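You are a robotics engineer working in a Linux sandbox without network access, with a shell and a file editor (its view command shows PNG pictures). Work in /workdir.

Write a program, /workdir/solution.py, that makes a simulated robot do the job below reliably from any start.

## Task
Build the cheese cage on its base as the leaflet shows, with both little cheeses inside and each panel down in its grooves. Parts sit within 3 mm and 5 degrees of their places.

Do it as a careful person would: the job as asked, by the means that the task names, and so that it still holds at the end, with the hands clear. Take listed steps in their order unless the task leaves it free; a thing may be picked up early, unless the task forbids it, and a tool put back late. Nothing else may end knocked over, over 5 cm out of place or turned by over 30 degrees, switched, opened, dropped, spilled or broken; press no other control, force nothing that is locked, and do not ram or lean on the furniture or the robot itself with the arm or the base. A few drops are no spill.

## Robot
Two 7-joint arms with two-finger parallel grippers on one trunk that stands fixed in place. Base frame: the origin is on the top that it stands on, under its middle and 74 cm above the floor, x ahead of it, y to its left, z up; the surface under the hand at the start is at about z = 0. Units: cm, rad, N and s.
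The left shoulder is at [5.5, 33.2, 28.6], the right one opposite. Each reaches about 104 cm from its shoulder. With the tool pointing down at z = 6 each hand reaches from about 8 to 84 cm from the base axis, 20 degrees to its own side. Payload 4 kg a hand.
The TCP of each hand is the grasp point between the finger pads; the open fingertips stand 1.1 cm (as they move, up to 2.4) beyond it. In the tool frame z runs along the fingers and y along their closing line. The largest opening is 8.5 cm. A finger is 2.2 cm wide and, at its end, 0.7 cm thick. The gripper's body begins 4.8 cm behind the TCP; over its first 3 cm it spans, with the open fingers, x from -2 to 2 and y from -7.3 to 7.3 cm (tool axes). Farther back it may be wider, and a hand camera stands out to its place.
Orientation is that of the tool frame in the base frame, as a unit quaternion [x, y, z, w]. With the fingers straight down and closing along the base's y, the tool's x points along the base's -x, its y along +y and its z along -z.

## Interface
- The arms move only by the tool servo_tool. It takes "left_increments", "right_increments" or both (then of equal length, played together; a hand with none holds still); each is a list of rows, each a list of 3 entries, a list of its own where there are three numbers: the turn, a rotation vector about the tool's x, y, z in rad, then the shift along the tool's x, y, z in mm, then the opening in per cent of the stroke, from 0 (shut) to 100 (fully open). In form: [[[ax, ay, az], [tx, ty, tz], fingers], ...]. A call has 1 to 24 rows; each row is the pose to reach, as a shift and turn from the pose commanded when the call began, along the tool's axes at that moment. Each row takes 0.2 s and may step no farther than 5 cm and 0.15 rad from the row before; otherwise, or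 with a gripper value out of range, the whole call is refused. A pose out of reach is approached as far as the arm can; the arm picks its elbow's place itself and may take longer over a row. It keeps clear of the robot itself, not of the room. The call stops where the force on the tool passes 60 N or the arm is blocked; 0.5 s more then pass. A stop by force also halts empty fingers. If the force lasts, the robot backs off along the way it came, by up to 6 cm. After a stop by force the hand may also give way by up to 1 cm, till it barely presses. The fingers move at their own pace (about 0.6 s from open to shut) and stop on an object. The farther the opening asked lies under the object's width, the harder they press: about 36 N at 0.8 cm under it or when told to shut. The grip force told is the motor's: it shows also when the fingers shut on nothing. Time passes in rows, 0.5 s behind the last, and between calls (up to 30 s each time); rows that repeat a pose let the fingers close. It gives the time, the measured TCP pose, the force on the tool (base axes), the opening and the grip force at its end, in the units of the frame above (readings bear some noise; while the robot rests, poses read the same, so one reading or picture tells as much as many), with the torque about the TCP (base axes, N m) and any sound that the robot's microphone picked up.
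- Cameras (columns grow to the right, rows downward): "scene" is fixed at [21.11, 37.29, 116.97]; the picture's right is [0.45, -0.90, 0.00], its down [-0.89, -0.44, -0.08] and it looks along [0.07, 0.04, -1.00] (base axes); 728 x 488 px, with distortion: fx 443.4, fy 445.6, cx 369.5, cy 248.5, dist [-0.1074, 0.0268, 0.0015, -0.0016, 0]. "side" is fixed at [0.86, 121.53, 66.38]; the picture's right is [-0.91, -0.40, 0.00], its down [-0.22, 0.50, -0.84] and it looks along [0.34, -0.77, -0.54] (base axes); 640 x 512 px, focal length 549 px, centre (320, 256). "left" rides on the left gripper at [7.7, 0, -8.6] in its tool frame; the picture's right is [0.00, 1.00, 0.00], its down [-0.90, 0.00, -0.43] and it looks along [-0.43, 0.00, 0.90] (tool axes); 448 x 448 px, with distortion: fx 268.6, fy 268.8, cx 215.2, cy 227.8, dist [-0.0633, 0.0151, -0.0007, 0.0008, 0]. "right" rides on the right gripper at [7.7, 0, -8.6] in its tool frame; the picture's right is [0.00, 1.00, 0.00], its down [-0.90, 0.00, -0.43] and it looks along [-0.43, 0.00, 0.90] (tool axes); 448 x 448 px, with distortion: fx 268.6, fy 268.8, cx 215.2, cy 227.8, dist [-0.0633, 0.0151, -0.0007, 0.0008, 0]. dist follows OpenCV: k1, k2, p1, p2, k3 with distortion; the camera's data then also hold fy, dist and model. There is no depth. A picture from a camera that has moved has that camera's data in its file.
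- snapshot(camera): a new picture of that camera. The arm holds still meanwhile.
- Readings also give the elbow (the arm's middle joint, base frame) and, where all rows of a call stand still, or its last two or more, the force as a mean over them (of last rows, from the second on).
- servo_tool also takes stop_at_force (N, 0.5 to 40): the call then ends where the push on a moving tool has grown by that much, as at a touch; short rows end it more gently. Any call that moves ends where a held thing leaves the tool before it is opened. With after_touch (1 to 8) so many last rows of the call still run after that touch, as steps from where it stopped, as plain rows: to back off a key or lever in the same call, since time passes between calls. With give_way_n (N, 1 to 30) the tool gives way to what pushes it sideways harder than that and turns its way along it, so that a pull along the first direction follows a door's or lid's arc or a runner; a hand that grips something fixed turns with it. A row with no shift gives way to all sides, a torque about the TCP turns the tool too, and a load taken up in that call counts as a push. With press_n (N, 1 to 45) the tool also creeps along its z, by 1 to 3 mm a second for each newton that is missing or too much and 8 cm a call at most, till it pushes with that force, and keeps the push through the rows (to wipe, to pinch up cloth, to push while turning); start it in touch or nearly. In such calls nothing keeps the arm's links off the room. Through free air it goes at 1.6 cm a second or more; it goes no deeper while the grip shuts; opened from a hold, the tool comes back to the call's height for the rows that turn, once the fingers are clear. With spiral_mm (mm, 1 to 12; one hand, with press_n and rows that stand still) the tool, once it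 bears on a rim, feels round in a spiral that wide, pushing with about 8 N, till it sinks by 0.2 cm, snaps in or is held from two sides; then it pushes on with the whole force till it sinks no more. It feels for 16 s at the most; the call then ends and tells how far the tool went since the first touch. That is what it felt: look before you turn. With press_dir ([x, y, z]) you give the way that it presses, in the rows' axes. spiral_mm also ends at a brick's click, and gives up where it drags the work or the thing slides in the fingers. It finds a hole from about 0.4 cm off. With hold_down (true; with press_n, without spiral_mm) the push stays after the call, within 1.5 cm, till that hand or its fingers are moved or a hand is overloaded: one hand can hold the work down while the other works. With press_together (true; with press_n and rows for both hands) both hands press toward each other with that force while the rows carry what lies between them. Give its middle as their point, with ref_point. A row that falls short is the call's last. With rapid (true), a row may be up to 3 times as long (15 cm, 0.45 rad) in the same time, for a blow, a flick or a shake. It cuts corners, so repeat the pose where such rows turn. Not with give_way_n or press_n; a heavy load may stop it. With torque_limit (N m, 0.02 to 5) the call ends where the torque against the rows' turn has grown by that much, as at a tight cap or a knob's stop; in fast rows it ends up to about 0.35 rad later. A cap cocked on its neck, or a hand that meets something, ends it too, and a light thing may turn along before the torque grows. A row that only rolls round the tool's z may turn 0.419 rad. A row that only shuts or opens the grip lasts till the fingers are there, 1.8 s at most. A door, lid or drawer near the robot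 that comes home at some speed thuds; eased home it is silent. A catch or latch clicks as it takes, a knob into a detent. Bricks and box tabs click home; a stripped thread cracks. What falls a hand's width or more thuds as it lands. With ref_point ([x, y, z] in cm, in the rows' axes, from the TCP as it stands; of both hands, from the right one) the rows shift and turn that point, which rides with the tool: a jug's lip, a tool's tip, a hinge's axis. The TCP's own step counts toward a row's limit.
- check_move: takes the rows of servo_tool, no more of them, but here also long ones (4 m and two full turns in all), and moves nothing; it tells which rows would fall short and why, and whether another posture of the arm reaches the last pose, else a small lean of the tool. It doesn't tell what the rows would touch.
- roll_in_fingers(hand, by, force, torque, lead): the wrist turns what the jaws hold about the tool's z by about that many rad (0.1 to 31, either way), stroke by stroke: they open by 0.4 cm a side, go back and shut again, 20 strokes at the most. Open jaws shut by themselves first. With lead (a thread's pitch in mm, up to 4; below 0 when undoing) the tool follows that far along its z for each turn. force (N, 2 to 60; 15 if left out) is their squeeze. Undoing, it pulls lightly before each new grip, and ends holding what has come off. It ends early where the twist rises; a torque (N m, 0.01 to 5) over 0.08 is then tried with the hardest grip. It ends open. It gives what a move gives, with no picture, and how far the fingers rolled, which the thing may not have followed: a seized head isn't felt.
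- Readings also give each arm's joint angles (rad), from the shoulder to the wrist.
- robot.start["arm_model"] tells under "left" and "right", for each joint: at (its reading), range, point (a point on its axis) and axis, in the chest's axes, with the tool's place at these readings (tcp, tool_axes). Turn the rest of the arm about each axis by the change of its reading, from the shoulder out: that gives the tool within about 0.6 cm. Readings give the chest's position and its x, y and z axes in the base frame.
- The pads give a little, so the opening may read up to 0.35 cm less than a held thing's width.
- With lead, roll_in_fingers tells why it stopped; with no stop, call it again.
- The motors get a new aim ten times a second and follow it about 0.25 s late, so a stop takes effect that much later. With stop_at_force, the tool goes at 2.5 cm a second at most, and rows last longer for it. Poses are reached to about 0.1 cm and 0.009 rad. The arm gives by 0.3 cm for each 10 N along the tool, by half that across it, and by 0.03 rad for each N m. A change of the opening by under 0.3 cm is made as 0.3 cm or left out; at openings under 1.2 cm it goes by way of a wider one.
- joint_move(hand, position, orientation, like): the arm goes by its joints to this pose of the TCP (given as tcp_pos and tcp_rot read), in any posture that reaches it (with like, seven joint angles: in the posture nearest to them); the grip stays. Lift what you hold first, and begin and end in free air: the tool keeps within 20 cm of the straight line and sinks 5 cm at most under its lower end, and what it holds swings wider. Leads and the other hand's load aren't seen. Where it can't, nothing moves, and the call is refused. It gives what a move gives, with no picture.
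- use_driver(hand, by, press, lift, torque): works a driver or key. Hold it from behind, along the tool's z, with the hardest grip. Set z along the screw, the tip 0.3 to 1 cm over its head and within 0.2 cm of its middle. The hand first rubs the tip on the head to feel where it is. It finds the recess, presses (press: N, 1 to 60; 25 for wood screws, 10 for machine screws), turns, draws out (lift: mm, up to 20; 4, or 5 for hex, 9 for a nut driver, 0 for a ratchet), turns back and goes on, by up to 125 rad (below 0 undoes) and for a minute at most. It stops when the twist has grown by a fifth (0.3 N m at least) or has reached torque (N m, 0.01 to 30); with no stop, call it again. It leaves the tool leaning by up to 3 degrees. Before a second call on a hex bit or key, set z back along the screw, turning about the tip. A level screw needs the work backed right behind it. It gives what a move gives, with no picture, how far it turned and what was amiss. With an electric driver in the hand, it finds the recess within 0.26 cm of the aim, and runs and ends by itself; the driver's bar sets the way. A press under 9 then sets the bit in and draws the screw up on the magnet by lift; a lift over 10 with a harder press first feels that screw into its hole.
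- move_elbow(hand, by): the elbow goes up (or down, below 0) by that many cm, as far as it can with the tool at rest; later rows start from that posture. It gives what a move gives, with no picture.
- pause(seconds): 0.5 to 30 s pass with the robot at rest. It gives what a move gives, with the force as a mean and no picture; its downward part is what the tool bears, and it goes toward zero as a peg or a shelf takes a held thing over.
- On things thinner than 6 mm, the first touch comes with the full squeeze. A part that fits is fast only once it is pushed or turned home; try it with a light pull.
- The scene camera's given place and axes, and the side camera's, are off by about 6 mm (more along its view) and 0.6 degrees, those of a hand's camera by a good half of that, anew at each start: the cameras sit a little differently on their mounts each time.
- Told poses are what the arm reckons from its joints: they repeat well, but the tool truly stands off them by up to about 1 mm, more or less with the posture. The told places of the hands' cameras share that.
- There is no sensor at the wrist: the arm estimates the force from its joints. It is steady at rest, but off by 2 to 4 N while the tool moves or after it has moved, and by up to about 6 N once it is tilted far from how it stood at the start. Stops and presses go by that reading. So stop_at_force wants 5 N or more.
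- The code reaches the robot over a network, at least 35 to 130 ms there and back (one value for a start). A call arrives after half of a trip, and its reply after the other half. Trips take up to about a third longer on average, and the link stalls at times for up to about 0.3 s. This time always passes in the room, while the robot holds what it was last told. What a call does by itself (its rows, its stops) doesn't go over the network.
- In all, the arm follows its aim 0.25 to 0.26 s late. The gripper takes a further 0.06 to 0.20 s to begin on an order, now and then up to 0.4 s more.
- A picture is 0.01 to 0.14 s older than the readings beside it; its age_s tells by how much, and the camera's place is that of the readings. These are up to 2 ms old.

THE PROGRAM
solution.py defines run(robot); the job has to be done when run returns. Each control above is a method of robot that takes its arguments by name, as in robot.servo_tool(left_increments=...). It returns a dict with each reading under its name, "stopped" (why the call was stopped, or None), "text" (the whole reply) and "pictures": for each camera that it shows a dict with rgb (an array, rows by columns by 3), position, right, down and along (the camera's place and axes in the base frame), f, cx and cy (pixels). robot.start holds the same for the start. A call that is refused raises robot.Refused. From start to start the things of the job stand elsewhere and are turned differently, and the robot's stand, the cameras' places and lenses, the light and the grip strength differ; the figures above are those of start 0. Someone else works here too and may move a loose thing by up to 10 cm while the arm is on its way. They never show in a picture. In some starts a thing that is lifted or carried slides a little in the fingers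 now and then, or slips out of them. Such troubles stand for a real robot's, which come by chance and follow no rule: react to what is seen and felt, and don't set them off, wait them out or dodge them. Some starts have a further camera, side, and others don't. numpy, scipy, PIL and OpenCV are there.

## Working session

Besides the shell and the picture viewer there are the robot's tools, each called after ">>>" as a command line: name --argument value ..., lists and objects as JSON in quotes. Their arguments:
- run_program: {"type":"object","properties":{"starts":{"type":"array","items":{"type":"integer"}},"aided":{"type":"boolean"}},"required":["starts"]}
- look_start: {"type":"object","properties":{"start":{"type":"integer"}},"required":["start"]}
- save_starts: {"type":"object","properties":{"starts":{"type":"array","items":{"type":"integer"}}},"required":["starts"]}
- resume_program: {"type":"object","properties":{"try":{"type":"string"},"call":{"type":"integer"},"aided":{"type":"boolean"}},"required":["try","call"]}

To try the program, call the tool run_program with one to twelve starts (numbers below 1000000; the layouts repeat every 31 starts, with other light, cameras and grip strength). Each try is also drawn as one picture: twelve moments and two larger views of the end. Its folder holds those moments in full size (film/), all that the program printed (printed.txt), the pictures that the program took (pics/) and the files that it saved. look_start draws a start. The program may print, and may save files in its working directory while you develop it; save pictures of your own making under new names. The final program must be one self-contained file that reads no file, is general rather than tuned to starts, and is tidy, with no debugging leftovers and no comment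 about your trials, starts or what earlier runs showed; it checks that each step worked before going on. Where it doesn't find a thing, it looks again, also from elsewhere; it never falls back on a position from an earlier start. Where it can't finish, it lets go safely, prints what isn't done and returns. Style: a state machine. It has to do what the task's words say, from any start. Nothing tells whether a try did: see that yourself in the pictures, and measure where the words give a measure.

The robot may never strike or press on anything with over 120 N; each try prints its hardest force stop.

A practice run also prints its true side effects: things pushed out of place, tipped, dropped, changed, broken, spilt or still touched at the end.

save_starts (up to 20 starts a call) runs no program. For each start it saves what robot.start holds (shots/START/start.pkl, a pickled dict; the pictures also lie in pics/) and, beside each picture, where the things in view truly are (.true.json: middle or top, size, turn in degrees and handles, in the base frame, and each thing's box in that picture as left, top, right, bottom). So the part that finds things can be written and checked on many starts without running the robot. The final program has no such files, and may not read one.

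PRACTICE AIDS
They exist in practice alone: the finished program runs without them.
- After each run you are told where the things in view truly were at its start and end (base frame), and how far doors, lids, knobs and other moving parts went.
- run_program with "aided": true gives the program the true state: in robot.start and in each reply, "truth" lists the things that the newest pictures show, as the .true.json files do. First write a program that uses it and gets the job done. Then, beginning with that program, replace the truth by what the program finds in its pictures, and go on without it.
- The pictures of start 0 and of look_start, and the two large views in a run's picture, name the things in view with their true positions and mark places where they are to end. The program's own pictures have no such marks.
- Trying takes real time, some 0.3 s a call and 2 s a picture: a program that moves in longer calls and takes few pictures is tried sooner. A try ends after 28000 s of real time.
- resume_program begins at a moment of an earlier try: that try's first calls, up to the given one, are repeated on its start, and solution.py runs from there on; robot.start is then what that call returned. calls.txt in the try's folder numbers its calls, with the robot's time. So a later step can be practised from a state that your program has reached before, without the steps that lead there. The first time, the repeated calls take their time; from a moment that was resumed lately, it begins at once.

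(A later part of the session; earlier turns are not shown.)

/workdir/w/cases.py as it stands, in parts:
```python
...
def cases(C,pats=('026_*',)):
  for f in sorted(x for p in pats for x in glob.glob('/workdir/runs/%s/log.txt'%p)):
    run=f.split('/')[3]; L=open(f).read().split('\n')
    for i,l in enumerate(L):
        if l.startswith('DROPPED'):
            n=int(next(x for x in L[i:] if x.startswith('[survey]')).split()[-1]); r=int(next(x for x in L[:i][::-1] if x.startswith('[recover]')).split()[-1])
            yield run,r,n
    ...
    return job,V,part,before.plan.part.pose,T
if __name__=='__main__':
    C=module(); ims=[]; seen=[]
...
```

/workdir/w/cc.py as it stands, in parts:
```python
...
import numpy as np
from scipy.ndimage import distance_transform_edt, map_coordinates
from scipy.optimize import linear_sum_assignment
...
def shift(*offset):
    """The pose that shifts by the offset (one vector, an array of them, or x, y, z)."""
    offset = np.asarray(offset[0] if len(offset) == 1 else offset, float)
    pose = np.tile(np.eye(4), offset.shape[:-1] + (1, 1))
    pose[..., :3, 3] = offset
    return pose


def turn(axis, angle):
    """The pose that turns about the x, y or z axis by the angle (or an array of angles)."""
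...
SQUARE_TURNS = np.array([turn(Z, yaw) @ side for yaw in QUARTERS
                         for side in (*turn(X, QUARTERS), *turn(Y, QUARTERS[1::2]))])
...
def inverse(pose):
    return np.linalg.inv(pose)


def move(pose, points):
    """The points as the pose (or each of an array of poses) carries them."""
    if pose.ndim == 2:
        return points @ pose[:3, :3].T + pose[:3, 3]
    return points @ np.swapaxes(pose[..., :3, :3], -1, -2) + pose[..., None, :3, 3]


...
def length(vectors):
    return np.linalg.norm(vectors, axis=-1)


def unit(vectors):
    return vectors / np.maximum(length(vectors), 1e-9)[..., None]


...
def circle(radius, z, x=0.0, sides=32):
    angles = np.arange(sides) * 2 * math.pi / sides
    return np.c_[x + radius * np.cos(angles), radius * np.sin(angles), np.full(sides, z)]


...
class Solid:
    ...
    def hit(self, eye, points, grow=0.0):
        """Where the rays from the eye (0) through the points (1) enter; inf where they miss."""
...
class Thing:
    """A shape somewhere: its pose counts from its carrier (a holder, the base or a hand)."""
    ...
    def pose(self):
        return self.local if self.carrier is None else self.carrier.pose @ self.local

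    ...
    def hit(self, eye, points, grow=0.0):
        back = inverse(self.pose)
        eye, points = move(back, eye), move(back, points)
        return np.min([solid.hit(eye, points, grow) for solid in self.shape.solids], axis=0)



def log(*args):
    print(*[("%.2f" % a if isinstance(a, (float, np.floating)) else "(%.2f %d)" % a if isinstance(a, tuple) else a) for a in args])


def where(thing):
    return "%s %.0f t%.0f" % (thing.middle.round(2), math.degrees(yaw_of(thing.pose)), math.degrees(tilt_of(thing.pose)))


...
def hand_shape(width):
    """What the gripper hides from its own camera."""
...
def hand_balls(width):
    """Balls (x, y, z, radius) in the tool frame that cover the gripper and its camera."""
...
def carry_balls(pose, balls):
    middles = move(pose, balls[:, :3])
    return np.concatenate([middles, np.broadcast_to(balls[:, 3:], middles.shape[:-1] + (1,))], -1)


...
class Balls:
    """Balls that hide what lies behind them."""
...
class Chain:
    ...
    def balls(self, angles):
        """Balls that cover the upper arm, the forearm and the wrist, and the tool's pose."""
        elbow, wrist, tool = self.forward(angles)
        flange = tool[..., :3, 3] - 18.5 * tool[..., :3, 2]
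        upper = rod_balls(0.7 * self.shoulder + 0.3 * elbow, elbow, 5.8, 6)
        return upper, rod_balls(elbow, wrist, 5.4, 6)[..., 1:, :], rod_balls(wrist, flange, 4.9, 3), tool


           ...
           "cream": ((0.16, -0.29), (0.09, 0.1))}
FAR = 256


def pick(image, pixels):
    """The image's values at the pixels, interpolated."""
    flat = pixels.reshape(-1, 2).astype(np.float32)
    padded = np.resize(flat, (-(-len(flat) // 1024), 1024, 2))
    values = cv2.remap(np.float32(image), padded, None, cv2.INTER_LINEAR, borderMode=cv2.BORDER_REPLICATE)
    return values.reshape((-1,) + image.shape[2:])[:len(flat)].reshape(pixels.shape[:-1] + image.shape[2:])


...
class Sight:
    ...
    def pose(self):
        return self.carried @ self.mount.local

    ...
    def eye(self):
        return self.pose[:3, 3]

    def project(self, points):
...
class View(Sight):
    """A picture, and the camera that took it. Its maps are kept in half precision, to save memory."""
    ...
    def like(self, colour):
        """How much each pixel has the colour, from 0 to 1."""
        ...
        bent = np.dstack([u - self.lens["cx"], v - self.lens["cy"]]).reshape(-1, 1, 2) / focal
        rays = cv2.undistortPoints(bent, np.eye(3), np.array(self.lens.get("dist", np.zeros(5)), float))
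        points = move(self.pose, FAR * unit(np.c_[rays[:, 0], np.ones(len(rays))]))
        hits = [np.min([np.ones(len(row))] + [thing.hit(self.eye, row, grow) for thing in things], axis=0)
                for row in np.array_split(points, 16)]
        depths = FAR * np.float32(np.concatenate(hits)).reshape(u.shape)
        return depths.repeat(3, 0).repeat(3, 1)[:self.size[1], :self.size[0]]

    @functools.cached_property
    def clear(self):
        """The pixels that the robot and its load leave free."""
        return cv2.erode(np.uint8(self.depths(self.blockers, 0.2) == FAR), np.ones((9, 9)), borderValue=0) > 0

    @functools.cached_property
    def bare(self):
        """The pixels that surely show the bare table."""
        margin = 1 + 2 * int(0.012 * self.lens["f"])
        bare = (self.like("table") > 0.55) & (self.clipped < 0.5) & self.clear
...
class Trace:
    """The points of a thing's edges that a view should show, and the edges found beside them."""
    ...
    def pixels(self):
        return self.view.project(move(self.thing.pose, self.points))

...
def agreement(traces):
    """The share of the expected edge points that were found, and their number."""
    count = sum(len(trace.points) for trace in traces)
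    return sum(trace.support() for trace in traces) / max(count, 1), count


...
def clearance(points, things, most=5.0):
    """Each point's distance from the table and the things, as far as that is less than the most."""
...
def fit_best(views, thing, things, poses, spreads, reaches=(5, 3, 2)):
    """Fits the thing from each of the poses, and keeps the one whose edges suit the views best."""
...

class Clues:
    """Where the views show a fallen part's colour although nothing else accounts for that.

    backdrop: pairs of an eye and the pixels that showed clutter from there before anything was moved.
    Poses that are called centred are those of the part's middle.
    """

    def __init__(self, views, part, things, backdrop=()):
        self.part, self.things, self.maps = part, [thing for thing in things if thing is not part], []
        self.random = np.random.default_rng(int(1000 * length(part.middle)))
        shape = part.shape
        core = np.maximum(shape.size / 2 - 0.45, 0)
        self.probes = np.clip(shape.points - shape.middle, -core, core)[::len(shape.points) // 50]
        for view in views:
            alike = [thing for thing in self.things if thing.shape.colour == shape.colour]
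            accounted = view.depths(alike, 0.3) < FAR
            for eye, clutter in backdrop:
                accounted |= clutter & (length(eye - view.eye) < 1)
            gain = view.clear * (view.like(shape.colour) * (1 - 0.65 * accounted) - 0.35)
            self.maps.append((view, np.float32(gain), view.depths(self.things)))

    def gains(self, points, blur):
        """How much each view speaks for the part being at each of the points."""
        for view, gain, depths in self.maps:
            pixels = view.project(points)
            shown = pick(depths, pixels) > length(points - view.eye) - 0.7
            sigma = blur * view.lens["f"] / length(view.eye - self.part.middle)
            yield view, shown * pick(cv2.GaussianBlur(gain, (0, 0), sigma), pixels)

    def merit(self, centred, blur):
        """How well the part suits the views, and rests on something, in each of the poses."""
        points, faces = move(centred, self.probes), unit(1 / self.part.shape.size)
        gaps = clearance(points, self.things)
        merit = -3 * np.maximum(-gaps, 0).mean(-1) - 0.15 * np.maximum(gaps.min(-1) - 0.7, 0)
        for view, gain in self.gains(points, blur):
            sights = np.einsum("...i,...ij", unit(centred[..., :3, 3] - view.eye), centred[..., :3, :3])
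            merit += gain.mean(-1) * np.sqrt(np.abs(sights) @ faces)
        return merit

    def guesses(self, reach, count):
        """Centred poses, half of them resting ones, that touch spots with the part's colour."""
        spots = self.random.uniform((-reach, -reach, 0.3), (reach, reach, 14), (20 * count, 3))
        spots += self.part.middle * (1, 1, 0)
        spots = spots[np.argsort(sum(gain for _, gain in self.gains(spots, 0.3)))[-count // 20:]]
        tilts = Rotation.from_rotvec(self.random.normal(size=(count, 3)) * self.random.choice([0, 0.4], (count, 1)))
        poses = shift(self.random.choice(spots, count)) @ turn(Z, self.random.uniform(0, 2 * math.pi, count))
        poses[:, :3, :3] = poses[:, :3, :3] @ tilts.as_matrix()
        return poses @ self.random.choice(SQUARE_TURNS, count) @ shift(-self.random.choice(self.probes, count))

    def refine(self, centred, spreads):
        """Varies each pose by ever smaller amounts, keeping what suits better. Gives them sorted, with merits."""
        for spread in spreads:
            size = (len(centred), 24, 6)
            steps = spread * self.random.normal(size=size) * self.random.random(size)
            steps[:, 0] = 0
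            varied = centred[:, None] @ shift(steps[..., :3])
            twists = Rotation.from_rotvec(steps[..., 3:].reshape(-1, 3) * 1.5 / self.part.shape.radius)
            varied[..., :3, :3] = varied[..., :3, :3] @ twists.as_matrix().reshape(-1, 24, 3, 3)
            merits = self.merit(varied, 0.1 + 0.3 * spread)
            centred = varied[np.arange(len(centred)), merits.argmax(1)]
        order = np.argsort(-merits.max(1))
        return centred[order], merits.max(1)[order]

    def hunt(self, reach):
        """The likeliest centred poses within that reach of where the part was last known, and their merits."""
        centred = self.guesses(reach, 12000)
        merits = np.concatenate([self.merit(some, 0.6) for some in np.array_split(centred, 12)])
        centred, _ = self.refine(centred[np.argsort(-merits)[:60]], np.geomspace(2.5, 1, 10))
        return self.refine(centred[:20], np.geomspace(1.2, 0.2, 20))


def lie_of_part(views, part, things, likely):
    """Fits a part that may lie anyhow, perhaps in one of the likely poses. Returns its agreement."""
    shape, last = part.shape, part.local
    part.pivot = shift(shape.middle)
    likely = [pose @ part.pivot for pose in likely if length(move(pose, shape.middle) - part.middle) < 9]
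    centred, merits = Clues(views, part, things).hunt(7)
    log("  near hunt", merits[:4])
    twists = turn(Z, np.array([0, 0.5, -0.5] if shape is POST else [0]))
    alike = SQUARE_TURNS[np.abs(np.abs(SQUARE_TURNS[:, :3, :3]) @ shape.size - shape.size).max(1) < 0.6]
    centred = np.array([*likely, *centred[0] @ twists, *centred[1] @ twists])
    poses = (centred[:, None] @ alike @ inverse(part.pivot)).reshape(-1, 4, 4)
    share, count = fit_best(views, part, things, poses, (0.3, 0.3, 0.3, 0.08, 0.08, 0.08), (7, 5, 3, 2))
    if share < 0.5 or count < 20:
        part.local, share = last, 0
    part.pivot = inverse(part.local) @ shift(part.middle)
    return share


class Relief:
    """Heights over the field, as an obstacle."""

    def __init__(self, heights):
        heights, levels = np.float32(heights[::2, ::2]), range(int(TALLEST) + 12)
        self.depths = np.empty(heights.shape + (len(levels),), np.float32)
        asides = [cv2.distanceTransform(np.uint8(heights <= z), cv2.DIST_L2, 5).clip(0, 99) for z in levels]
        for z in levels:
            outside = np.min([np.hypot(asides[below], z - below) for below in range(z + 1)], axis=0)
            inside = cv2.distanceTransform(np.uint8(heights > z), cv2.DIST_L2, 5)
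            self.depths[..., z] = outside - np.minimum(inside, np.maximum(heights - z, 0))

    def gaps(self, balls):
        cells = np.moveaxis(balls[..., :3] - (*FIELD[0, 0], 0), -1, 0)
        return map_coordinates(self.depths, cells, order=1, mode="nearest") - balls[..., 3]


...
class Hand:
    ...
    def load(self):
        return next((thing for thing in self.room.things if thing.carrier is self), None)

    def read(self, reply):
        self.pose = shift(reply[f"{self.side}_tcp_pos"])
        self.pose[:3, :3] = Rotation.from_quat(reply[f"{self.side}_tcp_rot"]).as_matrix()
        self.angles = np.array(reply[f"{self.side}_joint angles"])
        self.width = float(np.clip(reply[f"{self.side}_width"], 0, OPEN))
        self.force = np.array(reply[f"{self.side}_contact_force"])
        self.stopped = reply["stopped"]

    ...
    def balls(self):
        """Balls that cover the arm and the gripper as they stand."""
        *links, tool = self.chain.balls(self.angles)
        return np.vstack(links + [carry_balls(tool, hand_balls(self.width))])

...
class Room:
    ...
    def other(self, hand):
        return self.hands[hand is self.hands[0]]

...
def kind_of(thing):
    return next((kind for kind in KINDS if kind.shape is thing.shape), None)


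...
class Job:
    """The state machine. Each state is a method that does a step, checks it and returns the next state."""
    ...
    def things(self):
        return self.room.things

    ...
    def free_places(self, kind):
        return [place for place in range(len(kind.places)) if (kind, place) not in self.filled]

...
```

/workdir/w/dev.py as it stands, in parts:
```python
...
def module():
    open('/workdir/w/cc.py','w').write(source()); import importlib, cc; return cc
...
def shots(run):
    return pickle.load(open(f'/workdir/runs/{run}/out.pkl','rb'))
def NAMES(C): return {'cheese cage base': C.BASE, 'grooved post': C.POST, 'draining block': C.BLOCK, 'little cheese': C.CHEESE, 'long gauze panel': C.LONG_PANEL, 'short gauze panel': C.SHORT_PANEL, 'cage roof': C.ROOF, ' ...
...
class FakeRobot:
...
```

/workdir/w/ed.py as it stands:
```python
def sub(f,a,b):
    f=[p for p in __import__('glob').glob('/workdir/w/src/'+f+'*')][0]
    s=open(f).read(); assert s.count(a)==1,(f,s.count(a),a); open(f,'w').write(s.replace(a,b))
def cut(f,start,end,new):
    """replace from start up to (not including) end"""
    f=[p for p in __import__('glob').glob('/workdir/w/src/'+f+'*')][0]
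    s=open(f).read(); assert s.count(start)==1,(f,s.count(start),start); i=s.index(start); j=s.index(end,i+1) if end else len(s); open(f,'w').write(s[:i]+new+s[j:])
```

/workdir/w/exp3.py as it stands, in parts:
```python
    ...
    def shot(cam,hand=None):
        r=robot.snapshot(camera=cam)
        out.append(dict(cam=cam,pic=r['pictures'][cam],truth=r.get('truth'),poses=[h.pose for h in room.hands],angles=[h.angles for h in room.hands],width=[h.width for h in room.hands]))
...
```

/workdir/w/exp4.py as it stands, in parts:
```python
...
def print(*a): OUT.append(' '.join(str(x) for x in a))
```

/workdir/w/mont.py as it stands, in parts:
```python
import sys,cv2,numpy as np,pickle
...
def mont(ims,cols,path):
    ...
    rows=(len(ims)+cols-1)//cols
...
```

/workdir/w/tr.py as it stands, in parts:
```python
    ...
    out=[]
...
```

View /workdir/w/a.png

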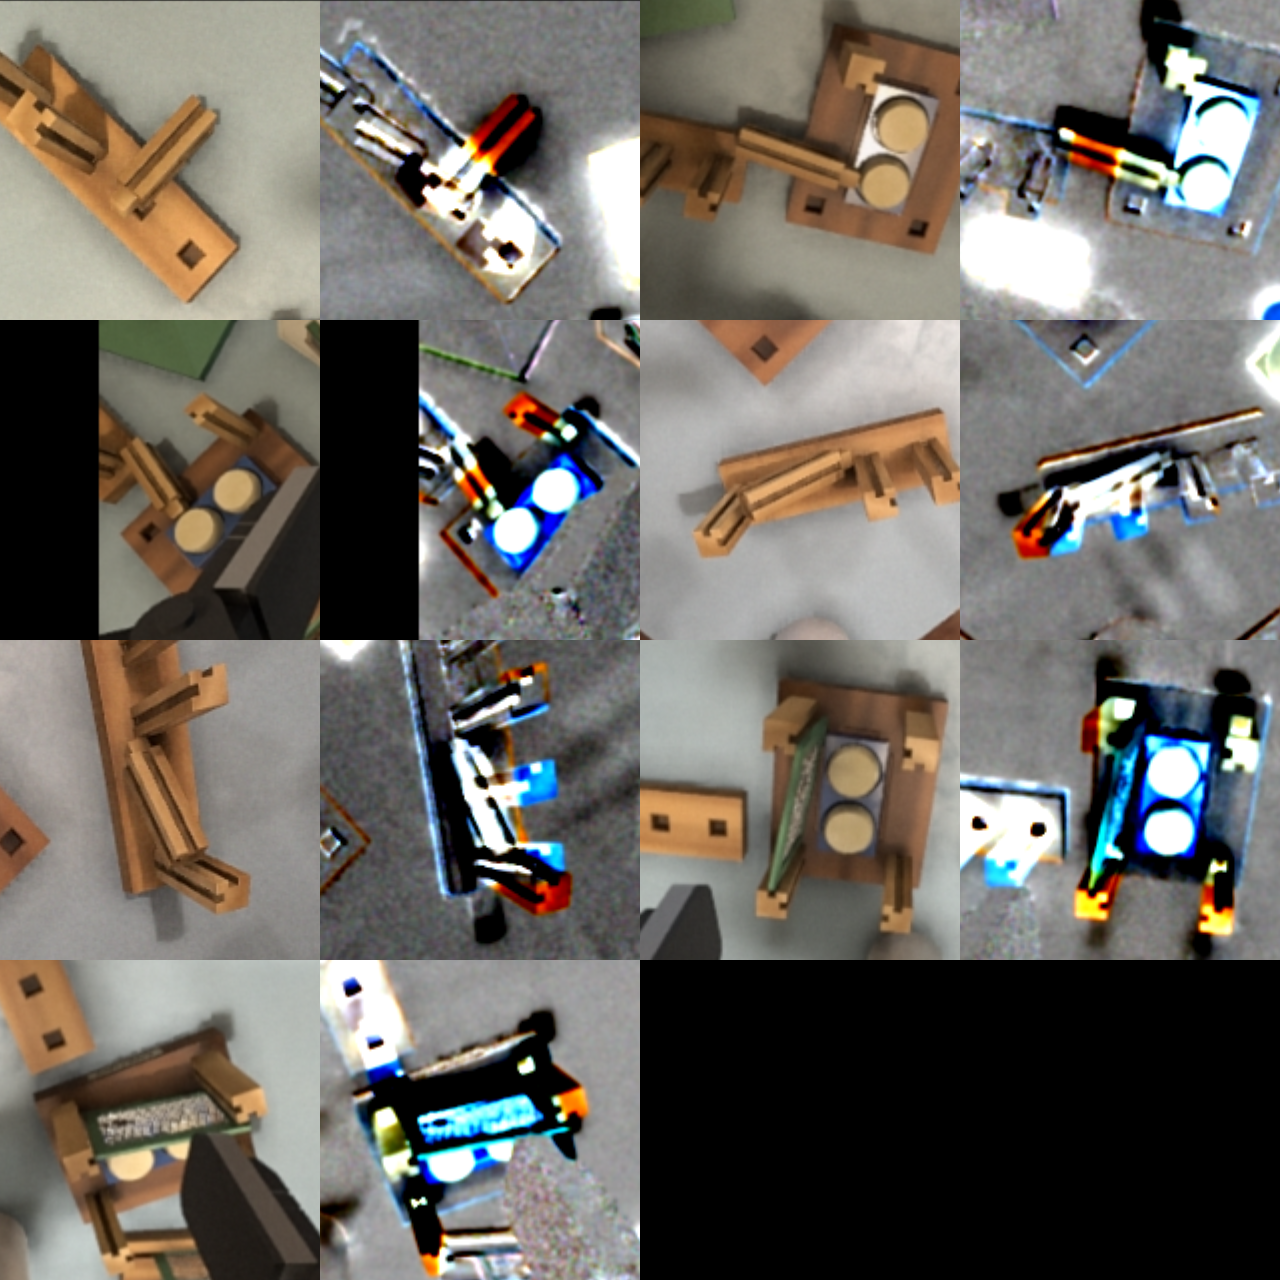

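```bash
cd /workdir/w; cat > cases2.py <<'EOF'
"""inspect cases: the near views of each inspection of a fallen part, with the truth"""
from dev import *
def view_of(C,job,s):
    k={'left':0,'right':1}.get(s['cam']); bl=[] if k is None else [C.Thing('g',C.hand_shape(round(s['width'][k],1)),s['poses'][k])]; balls=[C.MAST]
    for j,h in enumerate(job.room.hands):
        *links,tool=h.chain.balls(s['angles'][j]); balls+=([] if j==k else links+[C.carry_balls(tool,C.hand_balls(8.5))])+[h.chain.column]
    v=C.View(s['pic'],np.eye(4) if k is None else s['poses'][k],job.room.scene_mount if k is None else job.room.hands[k].mount,bl+[C.Balls(np.vstack(balls))]); v.cam=s['cam']; v.shot=s; return v
def load_state(C,d,n):
    import io
    n=max(k for k in d['states'] if k<=n); name,data=d['states'][n]
    CONST={**{('shape',k):s for k,s in NAMES(C).items()},**{('kind',k.name):k for k in C.KINDS}}
    class U(pickle.Unpickler):
        def persistent_load(self,k): return getattr(C,k[1]) if k[0]=='class' else FakeRobot(d) if k[0]=='robot' else d['big'][k[1]] if k[0]=='big' else CONST[tuple(k)]
    job=U(io.BytesIO(data)).load()
    for k,v in vars(C.Job(FakeRobot(d))).items(): vars(job).setdefault(k,v)
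    return job
def inspections(C,pats):
  for f in sorted(x for p in pats for x in glob.glob('/workdir/runs/%s/log.txt'%p)):
    run=f.split('/')[3]; L=open(f).read().split('\n'); d=None
    marks=[i for i,l in enumerate(L) if l.startswith('[')]
    for i,j in zip(marks,marks[1:]):
        if L[i].startswith('[inspect]') and any('near hunt' in l for l in L[i:j]):
            d=d or shots(run); n,m=int(L[i].split()[-1]),int(L[j].split()[-1]); job=load_state(C,d,n)
            doubtful=[p for p in job.things if p in job.fallen and p not in job.inspected]; part=doubtful[0] if doubtful else job.plan.part
            V=[view_of(C,job,s) for s in d['shots'] if n<s['n']<=m]
            kind=[k for k,s in NAMES(C).items() if s is part.shape][0]; T=[]
            for v in V:
                T+=[t for t in v.shot['truth'] or [] if t['name']==kind and not any(o is not part and o.shape is part.shape and np.linalg.norm(o.middle-t['centre'])<.8 for o in job.things)]
            t=min(T,key=lambda t:np.linalg.norm(part.middle-t['centre'])) if T else None
            yield run,n,job,part,V,t
def crop(C,v,part,c,size=300,z=1.5,text=''):
    u=v.project(np.array([c]))[0]; h=size/2
    im=cv2.warpAffine((255*(v.lens['rgb']/255.)**.75).astype(np.uint8),np.array([[z,0,h-z*u[0]],[0,z,h-z*u[1]]]),(size,size)); cv2.putText(im,text,(4,16),0,.55,(255,255,0),2)
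    if part:
        for p in C.Trace(v,part,[]).pixels(): cv2.circle(im,tuple(int(round(x)) for x in (p-u)*z+h),1,(255,0,255),-1)
    return im
if __name__=='__main__':
    C=module(); ims=[]
    for run,n,job,part,V,t in inspections(C,sys.argv[1].split(',')):
        ok=t and np.linalg.norm(part.middle-t['centre'])<9
        print(run,n,part.name,len(V),t and (t['centre'],t['yaw'],t['tilt'],round(np.linalg.norm(part.middle-t['centre']),1)))
        if ok and part.name=='post': ims+=[crop(C,v,None,t['centre'],220,1.0,run[-3:]+' %d'%n) for v in V]
    mont(ims,6,'a.png')
EOF
python3 cases2.py '027_*,029_*'
```

```text
027_start151 200 post 2 ([32.1, 58.2, 1.3], -175.0, 90, np.float64(0.3))
027_start151 294 post 2 ([32.6, 44.8, 5.9], -175.0, 0, np.float64(0.4))
027_start151 382 post 2 ([43.9, 36.1, 1.3], 168.0, 90, np.float64(0.2))
027_start152 191 post 2 ([18.6, 79.3, 1.3], -4.0, 90, np.float64(0.2))
027_start152 278 post 2 ([10.4, 87.1, 3.6], 26.0, 114, np.float64(3.0))
027_start152 317 post 2 ([10.4, 87.1, 3.6], 26.0, 114, np.float64(2.9))
027_start152 358 post 2 ([10.4, 87.1, 3.6], 26.0, 114, np.float64(3.1))
027_start152 476 post 2 ([10.4, 87.1, 3.6], 26.0, 114, np.float64(0.6))
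027_start152 480 post 2 ([11.5, 57.5, 6.8], -11.0, 0, np.float64(37.6))
027_start152 558 post 2 ([11.5, 57.5, 6.8], -11.0, 0, np.float64(37.6))
027_start152 637 post 2 ([11.5, 57.5, 6.8], -11.0, 0, np.float64(37.7))
027_start152 718 post 2 ([11.5, 57.5, 6.8], -11.0, 0, np.float64(37.6))
027_start152 795 post 2 ([11.5, 57.5, 6.8], -11.0, 0, np.float64(37.8))
027_start152 874 post 2 ([11.5, 57.5, 6.8], -11.0, 0, np.float64(37.6))
027_start153 96 draining block 2 ([33.1, 30.6, 3.5], 177.0, 0, np.float64(2.5))
027_start153 219 post 2 ([37.1, 56.0, 2.3], -160.0, 81, np.float64(0.5))
027_start153 297 post 2 ([30.9, 38.8, 4.5], 84.0, 98, np.float64(0.5))
027_start153 342 post 2 ([30.9, 38.8, 4.5], 84.0, 98, np.float64(0.5))
027_start153 383 post 2 ([30.9, 38.8, 4.5], 84.0, 98, np.float64(0.5))
027_start153 424 post 2 ([30.9, 38.8, 4.5], 84.0, 98, np.float64(0.6))
027_start153 502 post 2 ([38.9, 47.4, 1.3], 35.0, 90, np.float64(0.3))
027_start153 507 post 2 ([30.7, 41.0, 3.1], -38.0, 106, np.float64(0.4))
027_start153 548 post 2 ([30.7, 41.0, 3.1], -38.0, 106, np.float64(0.3))
027_start154 368 panel 2 ([64.7, -7.5, 7.2], 93.0, 0, np.float64(1.2))
027_start154 468 panel 2 ([54.4, -7.8, 4.2], 89.0, 35, np.float64(0.0))
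027_start155 317 panel 2 ([27.4, 47.0, 7.9], -4.0, 5, np.float64(39.5))
027_start155 395 panel 2 ([27.4, 47.0, 7.9], -4.0, 5, np.float64(39.6))
027_start155 474 panel 2 ([27.4, 47.0, 7.9], -4.0, 5, np.float64(39.5))
027_start155 550 panel 2 ([27.4, 47.0, 7.9], -4.0, 5, np.float64(39.5))
027_start155 630 panel 2 ([27.4, 47.0, 7.9], -4.0, 5, np.float64(39.6))
027_start155 708 panel 2 ([27.4, 47.0, 7.9], -4.0, 5, np.float64(39.6))
027_start157 407 panel 2 ([45.8, 2.3, 7.6], 168.0, 0, np.float64(0.6))
027_start157 498 panel 2 ([70.1, -25.4, 5.0], -46.0, 180, np.float64(0.5))
027_start159 92 draining block 2 ([41.4, -3.8, 3.9], -65.0, 7, np.float64(4.8))
027_start159 149 draining block 2 ([41.4, -3.8, 3.9], -65.0, 7, np.float64(4.9))
027_start160 314 post 2 ([15.1, -13.1, 6.8], -30.0, 13, np.float64(4.4))
027_start160 359 post 2 ([15.1, -13.1, 6.8], -30.0, 13, np.float64(5.1))
027_start160 404 post 2 ([15.1, -13.1, 6.8], -30.0, 13, np.float64(4.4))
027_start160 447 post 2 ([15.1, -13.1, 6.8], -30.0, 13, np.float64(4.2))
027_start160 492 post 2 ([15.1, -13.1, 6.8], -30.0, 13, np.float64(5.0))
029_start202 83 draining block 2 ([31.1, 76.5, 0.9], 135.0, 0, np.float64(0.2))
```

View /workdir/w/a.png

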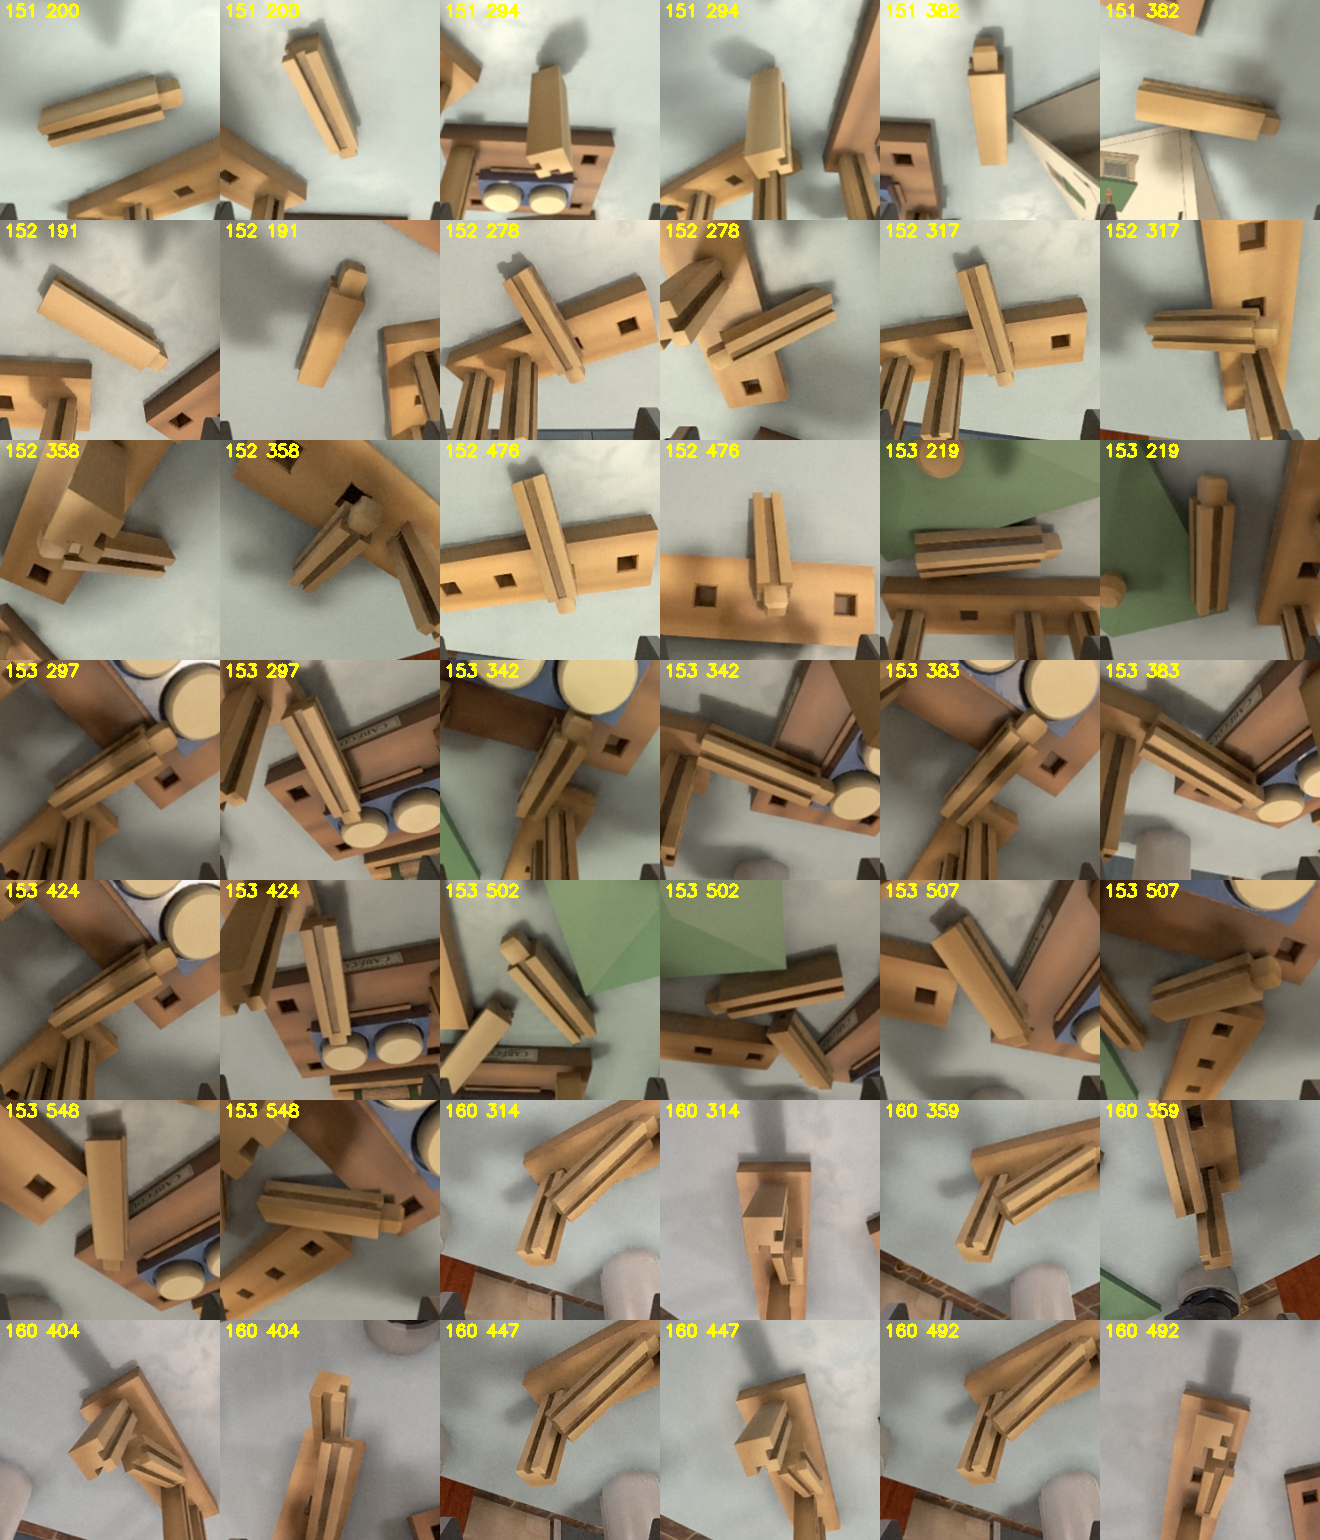

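```bash
cd /workdir/w; cat > e2.py <<'EOF'
from ed import *
cut('50','class Clues:','class Relief:','''class Clues:
    """Where the views show a fallen part's colour and edges although nothing else accounts for them.

    earlier: views from before the fall; what is unchanged since then can't be the part.
    Poses that are called centred are those of the part's middle.
    """

    def __init__(self, views, part, things, earlier=()):
        self.views, self.part, self.things = views, part, [thing for thing in things if thing is not part]
        self.random = np.random.default_rng(int(1000 * length(part.middle)))
        shape = part.shape
        some = np.linspace(0, len(shape.points) - 1, 70).astype(int)
        self.points, self.tangents = shape.points[some] - shape.middle, shape.tangents[some]
        core = np.maximum(shape.size / 2 - 0.45, 0)
        self.probes = np.clip(self.points, -core, core)
        self.sights, body = unit(self.random.normal(size=(400, 3))), Thing("body", shape, shift(-shape.middle))
        self.exposed = np.array([body.hit(25 * sight, self.points, -0.02) > 0.9995 for sight in self.sights])
        self.depths = [view.depths(self.things) for view in views]
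        self.tints = [self.tint(view, earlier) for view in views]
        self.lines = [None if earlier else self.strange_edges(view) for view in views]

    def tint(self, view, earlier):
        """How much each pixel's colour speaks for the part."""
        colour = self.part.shape.colour
        alike = view.depths([thing for thing in self.things if thing.shape.colour == colour], 0.3) < FAR
        before = next((other for other in earlier if length(other.eye - view.eye) < 1), None)
        novelty = np.where(alike, 0.35, 1) if before is None else view.change_since(before) * np.where(alike, 0.6, 1)
        return np.float32(view.clear * (view.like(colour) * novelty - 0.35))

    def strange_edges(self, view):
        """A map for each direction, of the edges in the view that are not those of the known things."""
        directions, known = view.edge_directions(), np.zeros((DIRECTIONS, *view.size[::-1]), np.uint8)
        for thing in self.things:
            trace = Trace(view, thing, self.things, spacing=1)
            known[(direction_of(trace.across), *trace.pixels().round().astype(int).T[::-1])] = 1
        lines = np.array([directions == k for k in range(DIRECTIONS)]) & ~maximum_filter(known, (3, 7, 7), mode="wrap") > 0
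        return maximum_filter(lines, (3, 1, 1), mode="wrap").reshape(-1, view.size[0])

    def judge(self, blur):
        """A function that tells how well the part suits the views, and rests on something, in centred poses."""
        maps = []
        for view, tint, lines in zip(self.views, self.tints, self.lines):
            sigma = blur * view.lens["f"] / length(view.eye - self.part.middle)
            if lines is not None:
                lines = np.minimum(2.5 * sigma * cv2.GaussianBlur(np.float32(lines), (0, 0), sigma), 1) - 0.3
            maps.append((cv2.GaussianBlur(tint, (0, 0), sigma), lines))

        def merit(centred):
            probes, points = move(centred, self.probes), move(centred, self.points)
            gaps = clearance(probes, self.things)
            total = -3 * np.maximum(-gaps, 0).mean(-1) - 0.15 * np.maximum(gaps.min(-1) - 0.7, 0)
            for view, depths, (tint, lines) in zip(self.views, self.depths, maps):
                sights = np.einsum("...i,...ij", unit(view.eye - centred[..., :3, 3]), centred[..., :3, :3])
                pixels = view.project(probes)
                shown = pick(depths, pixels) > length(probes - view.eye) - 0.7
                total += (shown * pick(tint, pixels)).mean(-1) * np.sqrt(np.abs(sights) @ unit(1 / self.part.shape.size))
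                if lines is not None:
                    pixels = view.project(points).clip(0, view.size - 1)
                    along = view.project(move(centred, self.points + 0.2 * self.tangents)) - pixels
                    shown &= self.exposed[(sights @ self.sights.T).argmax(-1)] & (pick(view.clear, pixels) > 0.5)
                    pixels[..., 1] += view.size[1] * direction_of(along[..., ::-1] * (1, -1))
                    total += EDGE_WEIGHT * (shown * pick(lines, pixels)).mean(-1)
            return total

        return merit

    def guesses(self, reach, count):
        """Centred poses, half of them resting ones, that touch spots with the part's colour."""
        spots = self.random.uniform((-reach, -reach, 0.3), (reach, reach, 14), (20 * count, 3))
        spots += self.part.middle * (1, 1, 0)
        votes = sum(pick(cv2.GaussianBlur(tint, (0, 0), 2), view.project(spots))
                    * (pick(depths, view.project(spots)) > length(spots - view.eye))
                    for view, tint, depths in zip(self.views, self.tints, self.depths))
        spots = spots[np.argsort(votes)[-count // SPOTS:]]
        tilts = Rotation.from_rotvec(self.random.normal(size=(count, 3)) * self.random.choice([0, 0.4], (count, 1)))
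        poses = shift(self.random.choice(spots, count)) @ turn(Z, self.random.uniform(0, 2 * math.pi, count))
        poses[:, :3, :3] = poses[:, :3, :3] @ tilts.as_matrix()
        return poses @ self.random.choice(SQUARE_TURNS, count) @ shift(-self.random.choice(self.probes, count))

    def refine(self, centred, spread, blur):
        """Varies each pose by about that much, keeping what suits better. Gives them sorted, with merits."""
        merit, size = self.judge(blur), (len(centred), 16, 6)
        levers = np.sqrt(self.part.shape.radius ** 2 - self.part.shape.size ** 2 / 4)
        for _ in range(8):
            steps = spread * self.random.normal(size=size) * self.random.random(size)
            steps[:, 0] = 0
            varied = centred[:, None] @ shift(steps[..., :3])
            twists = Rotation.from_rotvec((steps[..., 3:] / levers).reshape(-1, 3))
            varied[..., :3, :3] = varied[..., :3, :3] @ twists.as_matrix().reshape(-1, 16, 3, 3)
            merits = merit(varied)
            centred = varied[np.arange(len(centred)), merits.argmax(1)]
        order = np.argsort(-merits.max(1))
        return centred[order], merits.max(1)[order]

    def hunt(self, reach):
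        """The likeliest centred poses within that reach of where the part was last known, and their merits."""
        centred, merit = self.guesses(reach, 20000), self.judge(0.7)
        merits = np.concatenate([merit(some) for some in np.array_split(centred, 10)])
        centred, _ = self.refine(centred[np.argsort(-merits)[:120]], 1.6, 0.6)
        return self.refine(centred[:60], 0.9, 0.35)


def lie_of_part(views, part, things, likely):
    """Fits a part that may lie anyhow, perhaps in one of the likely poses. Returns its agreement."""
    shape, last, clues = part.shape, part.local, Clues(views, part, things)
    part.pivot = shift(shape.middle)
    likely = [pose @ part.pivot for pose in likely if length(move(pose, shape.middle) - part.middle) < 9]
    centred, merits = clues.hunt(7)
    log("  near hunt", merits[:4])
    alike = SQUARE_TURNS[np.abs(np.abs(SQUARE_TURNS[:, :3, :3]) @ shape.size - shape.size).max(1) < 0.6]
    centred = (np.array([*likely, *centred[:8]])[:, None] @ alike).reshape(-1, 4, 4)
    centred, _ = clues.refine(centred, 0.6, 0.2)
    centred, merits = clues.refine(centred[:24], 0.3, 0.12)
    log("  near hunt", merits[:8])
    poses = (centred[:3, None] @ alike @ inverse(part.pivot)).reshape(-1, 4, 4)
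    share, count = fit_best(views, part, things, poses, (0.3, 0.3, 0.3, 0.08, 0.08, 0.08), (5, 3, 2))
    if share < 0.5 or count < 20:
        part.local, share = last, 0
    part.pivot = inverse(part.local) @ shift(part.middle)
    return share


EDGE_WEIGHT, SPOTS = 2, 2


''')
sub('10','import distance_transform_edt, map_coordinates','import distance_transform_edt, map_coordinates, maximum_filter')
sub('40','FAR = 256\n','''FAR = 256
DIRECTIONS = 18


def direction_of(normals):
    """Which of the DIRECTIONS the edges with those normals have in a picture."""
    return np.round(np.arctan2(normals[..., 1], normals[..., 0]) * DIRECTIONS / math.pi).astype(int) % DIRECTIONS
''')
sub('40','''    @functools.cached_property
    def clear(self):''','''    def shades(self):
        """The picture, smoothed, on a scale where equal steps are equal ratios of light."""
        return np.log(cv2.GaussianBlur(np.float32(self.lens["rgb"]), (0, 0), 0.8) + 10)

    def edge_directions(self):
        """For each pixel on an edge, the edge's direction; -1 for the others."""
        dx, dy = (cv2.Sobel(self.shades(), -1, *order) for order in ((1, 0), (0, 1)))
        on_edge = cv2.Canny(np.int16(1000 * dx), np.int16(1000 * dy), 150, 320, L2gradient=True) > 0
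        angle = 0.5 * np.arctan2(2 * (dx * dy).sum(-1), (dx * dx - dy * dy).sum(-1))
        return np.where(on_edge & self.clear, direction_of(np.dstack([np.cos(angle), np.sin(angle)])), -1)

    def change_since(self, earlier):
        """How surely each pixel differs from what a view from the same place showed, from 0 to 1."""
        pixels = np.dstack(np.meshgrid(*map(np.arange, self.size)))
        middle = move(self.pose, 50 * Z)
        then, now = earlier.shades(), self.shades()
        then = pick(then, pixels + earlier.project(middle) - self.project(middle))
        step = np.maximum(now - cv2.dilate(then, None), cv2.erode(then, None) - now).max(-1)
        return np.clip(step / 0.08 - 0.3, 0, 1)

    @functools.cached_property
    def clear(self):''')
EOF
python3 e2.py
cat > t34.py <<'EOF'
from cases2 import *
import time
C=module(); ims=[]; C.log=lambda *a:None
if os.environ.get('X'): exec(os.environ['X'])
sel=sys.argv[2].split(',') if len(sys.argv)>2 else None
for run,n,job,part,V,t in inspections(C,sys.argv[1].split(',')):
    if not t or np.linalg.norm(part.middle-t['centre'])>9 or sel and str(n) not in sel: continue
    kind=C.kind_of(part); likely=[job.base.pose@kind.places[p] for p in job.free_places(kind)]
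    t0=time.process_time(); share=C.lie_of_part(V,part,job.things,likely)
    e=np.linalg.norm(part.middle-t['centre'])
    print(run[-3:],n,part.name[:5],'%.2f'%share,C.where(part),t['yaw'],t['tilt'],'err %.2f'%e,'BAD' if e>.4 else '','cpu %.0f'%(time.process_time()-t0),flush=True)
    ims+=[crop(C,v,part,t['centre'],220,1.1,run[-3:]+' %d'%n) for v in V]
mont(ims,6,os.environ.get('OUT','a.png'))
EOF
(OUT=a.png python3 t34.py '027_start15[12],027_start160' > o1.txt 2>&1 &  OUT=b.png python3 t34.py '027_start15[3-9],029*' > o2.txt 2>&1; wait); cat o1.txt o2.txt
```

```text
151 200 post 0.92 [32.01 58.26  1.16] -175 t90 -175.0 90 err 0.18  cpu 12
151 294 post 0.91 [32.56 44.9   5.82] -175 t0 -175.0 0 err 0.14  cpu 12
151 382 post 0.86 [43.93 36.24  1.4 ] 169 t90 168.0 90 err 0.18  cpu 8
152 191 post 0.87 [18.63 79.35  1.31] -4 t90 -4.0 90 err 0.06  cpu 16
152 278 post 0.90 [10.45 87.06  3.54] 27 t114 26.0 114 err 0.09  cpu 15
152 317 post 0.89 [10.45 87.05  3.65] 26 t114 26.0 114 err 0.09  cpu 12
152 358 post 0.88 [10.47 87.09  3.6 ] 26 t114 26.0 114 err 0.07  cpu 15
152 476 post 0.93 [10.43 87.08  3.62] 122 t113 26.0 114 err 0.04  cpu 12
160 314 post 0.93 [ 21.67 -15.06   5.96] -28 t58 -30.0 13 err 6.91 BAD cpu 17
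160 359 post 0.77 [ 20.72 -15.36   5.17] -32 t58 -30.0 13 err 6.28 BAD cpu 15
160 404 post 0.95 [ 21.62 -15.07   5.95] -28 t58 -30.0 13 err 6.86 BAD cpu 15
160 447 post 0.91 [ 21.65 -15.12   5.85] -29 t58 -30.0 13 err 6.92 BAD cpu 17
160 492 post 0.93 [ 21.67 -15.07   6.01] -28 t58 -30.0 13 err 6.90 BAD cpu 17
153 96 drain 0.96 [33.13 30.56  3.47] -3 t1 177.0 0 err 0.06  cpu 12
153 219 post 0.91 [37.15 55.97  2.39] -159 t80 -160.0 81 err 0.11  cpu 16
153 297 post 0.93 [30.87 38.79  4.38] 87 t97 84.0 98 err 0.12  cpu 22
153 342 post 0.90 [30.87 38.9   4.4 ] 83 t98 84.0 98 err 0.14  cpu 22
153 383 post 0.93 [30.89 38.79  4.49] 83 t98 84.0 98 err 0.02  cpu 21
153 424 post 0.94 [30.87 38.75  4.4 ] 83 t98 84.0 98 err 0.12  cpu 24
153 502 post 0.90 [39.   47.41  1.33] -29 t90 35.0 90 err 0.10  cpu 19
153 507 post 0.84 [30.7  40.98  3.05] -38 t106 -38.0 106 err 0.05  cpu 19
153 548 post 0.89 [30.68 40.98  3.06] -38 t106 -38.0 106 err 0.04  cpu 18
154 368 panel 0.82 [64.64 -7.53  7.11] -87 t0 93.0 0 err 0.11  cpu 15
154 468 panel 0.87 [54.33 -7.84  4.22] 89 t35 89.0 35 err 0.08  cpu 20
157 407 panel 0.60 [44.63  3.67  7.21] 53 t92 168.0 0 err 1.85 BAD cpu 22
157 498 panel 0.89 [ 70.06 -25.31   5.05] 134 t180 -46.0 180 err 0.11  cpu 9
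159 92 drain 0.98 [41.36 -3.83  4.06] -65 t7 -65.0 7 err 0.17  cpu 10
159 149 drain 0.97 [41.38 -3.78  4.02] 115 t7 -65.0 7 err 0.12  cpu 10
202 83 drain 0.77 [31.15 76.49  0.96] -45 t0 135.0 0 err 0.08  cpu 9
```

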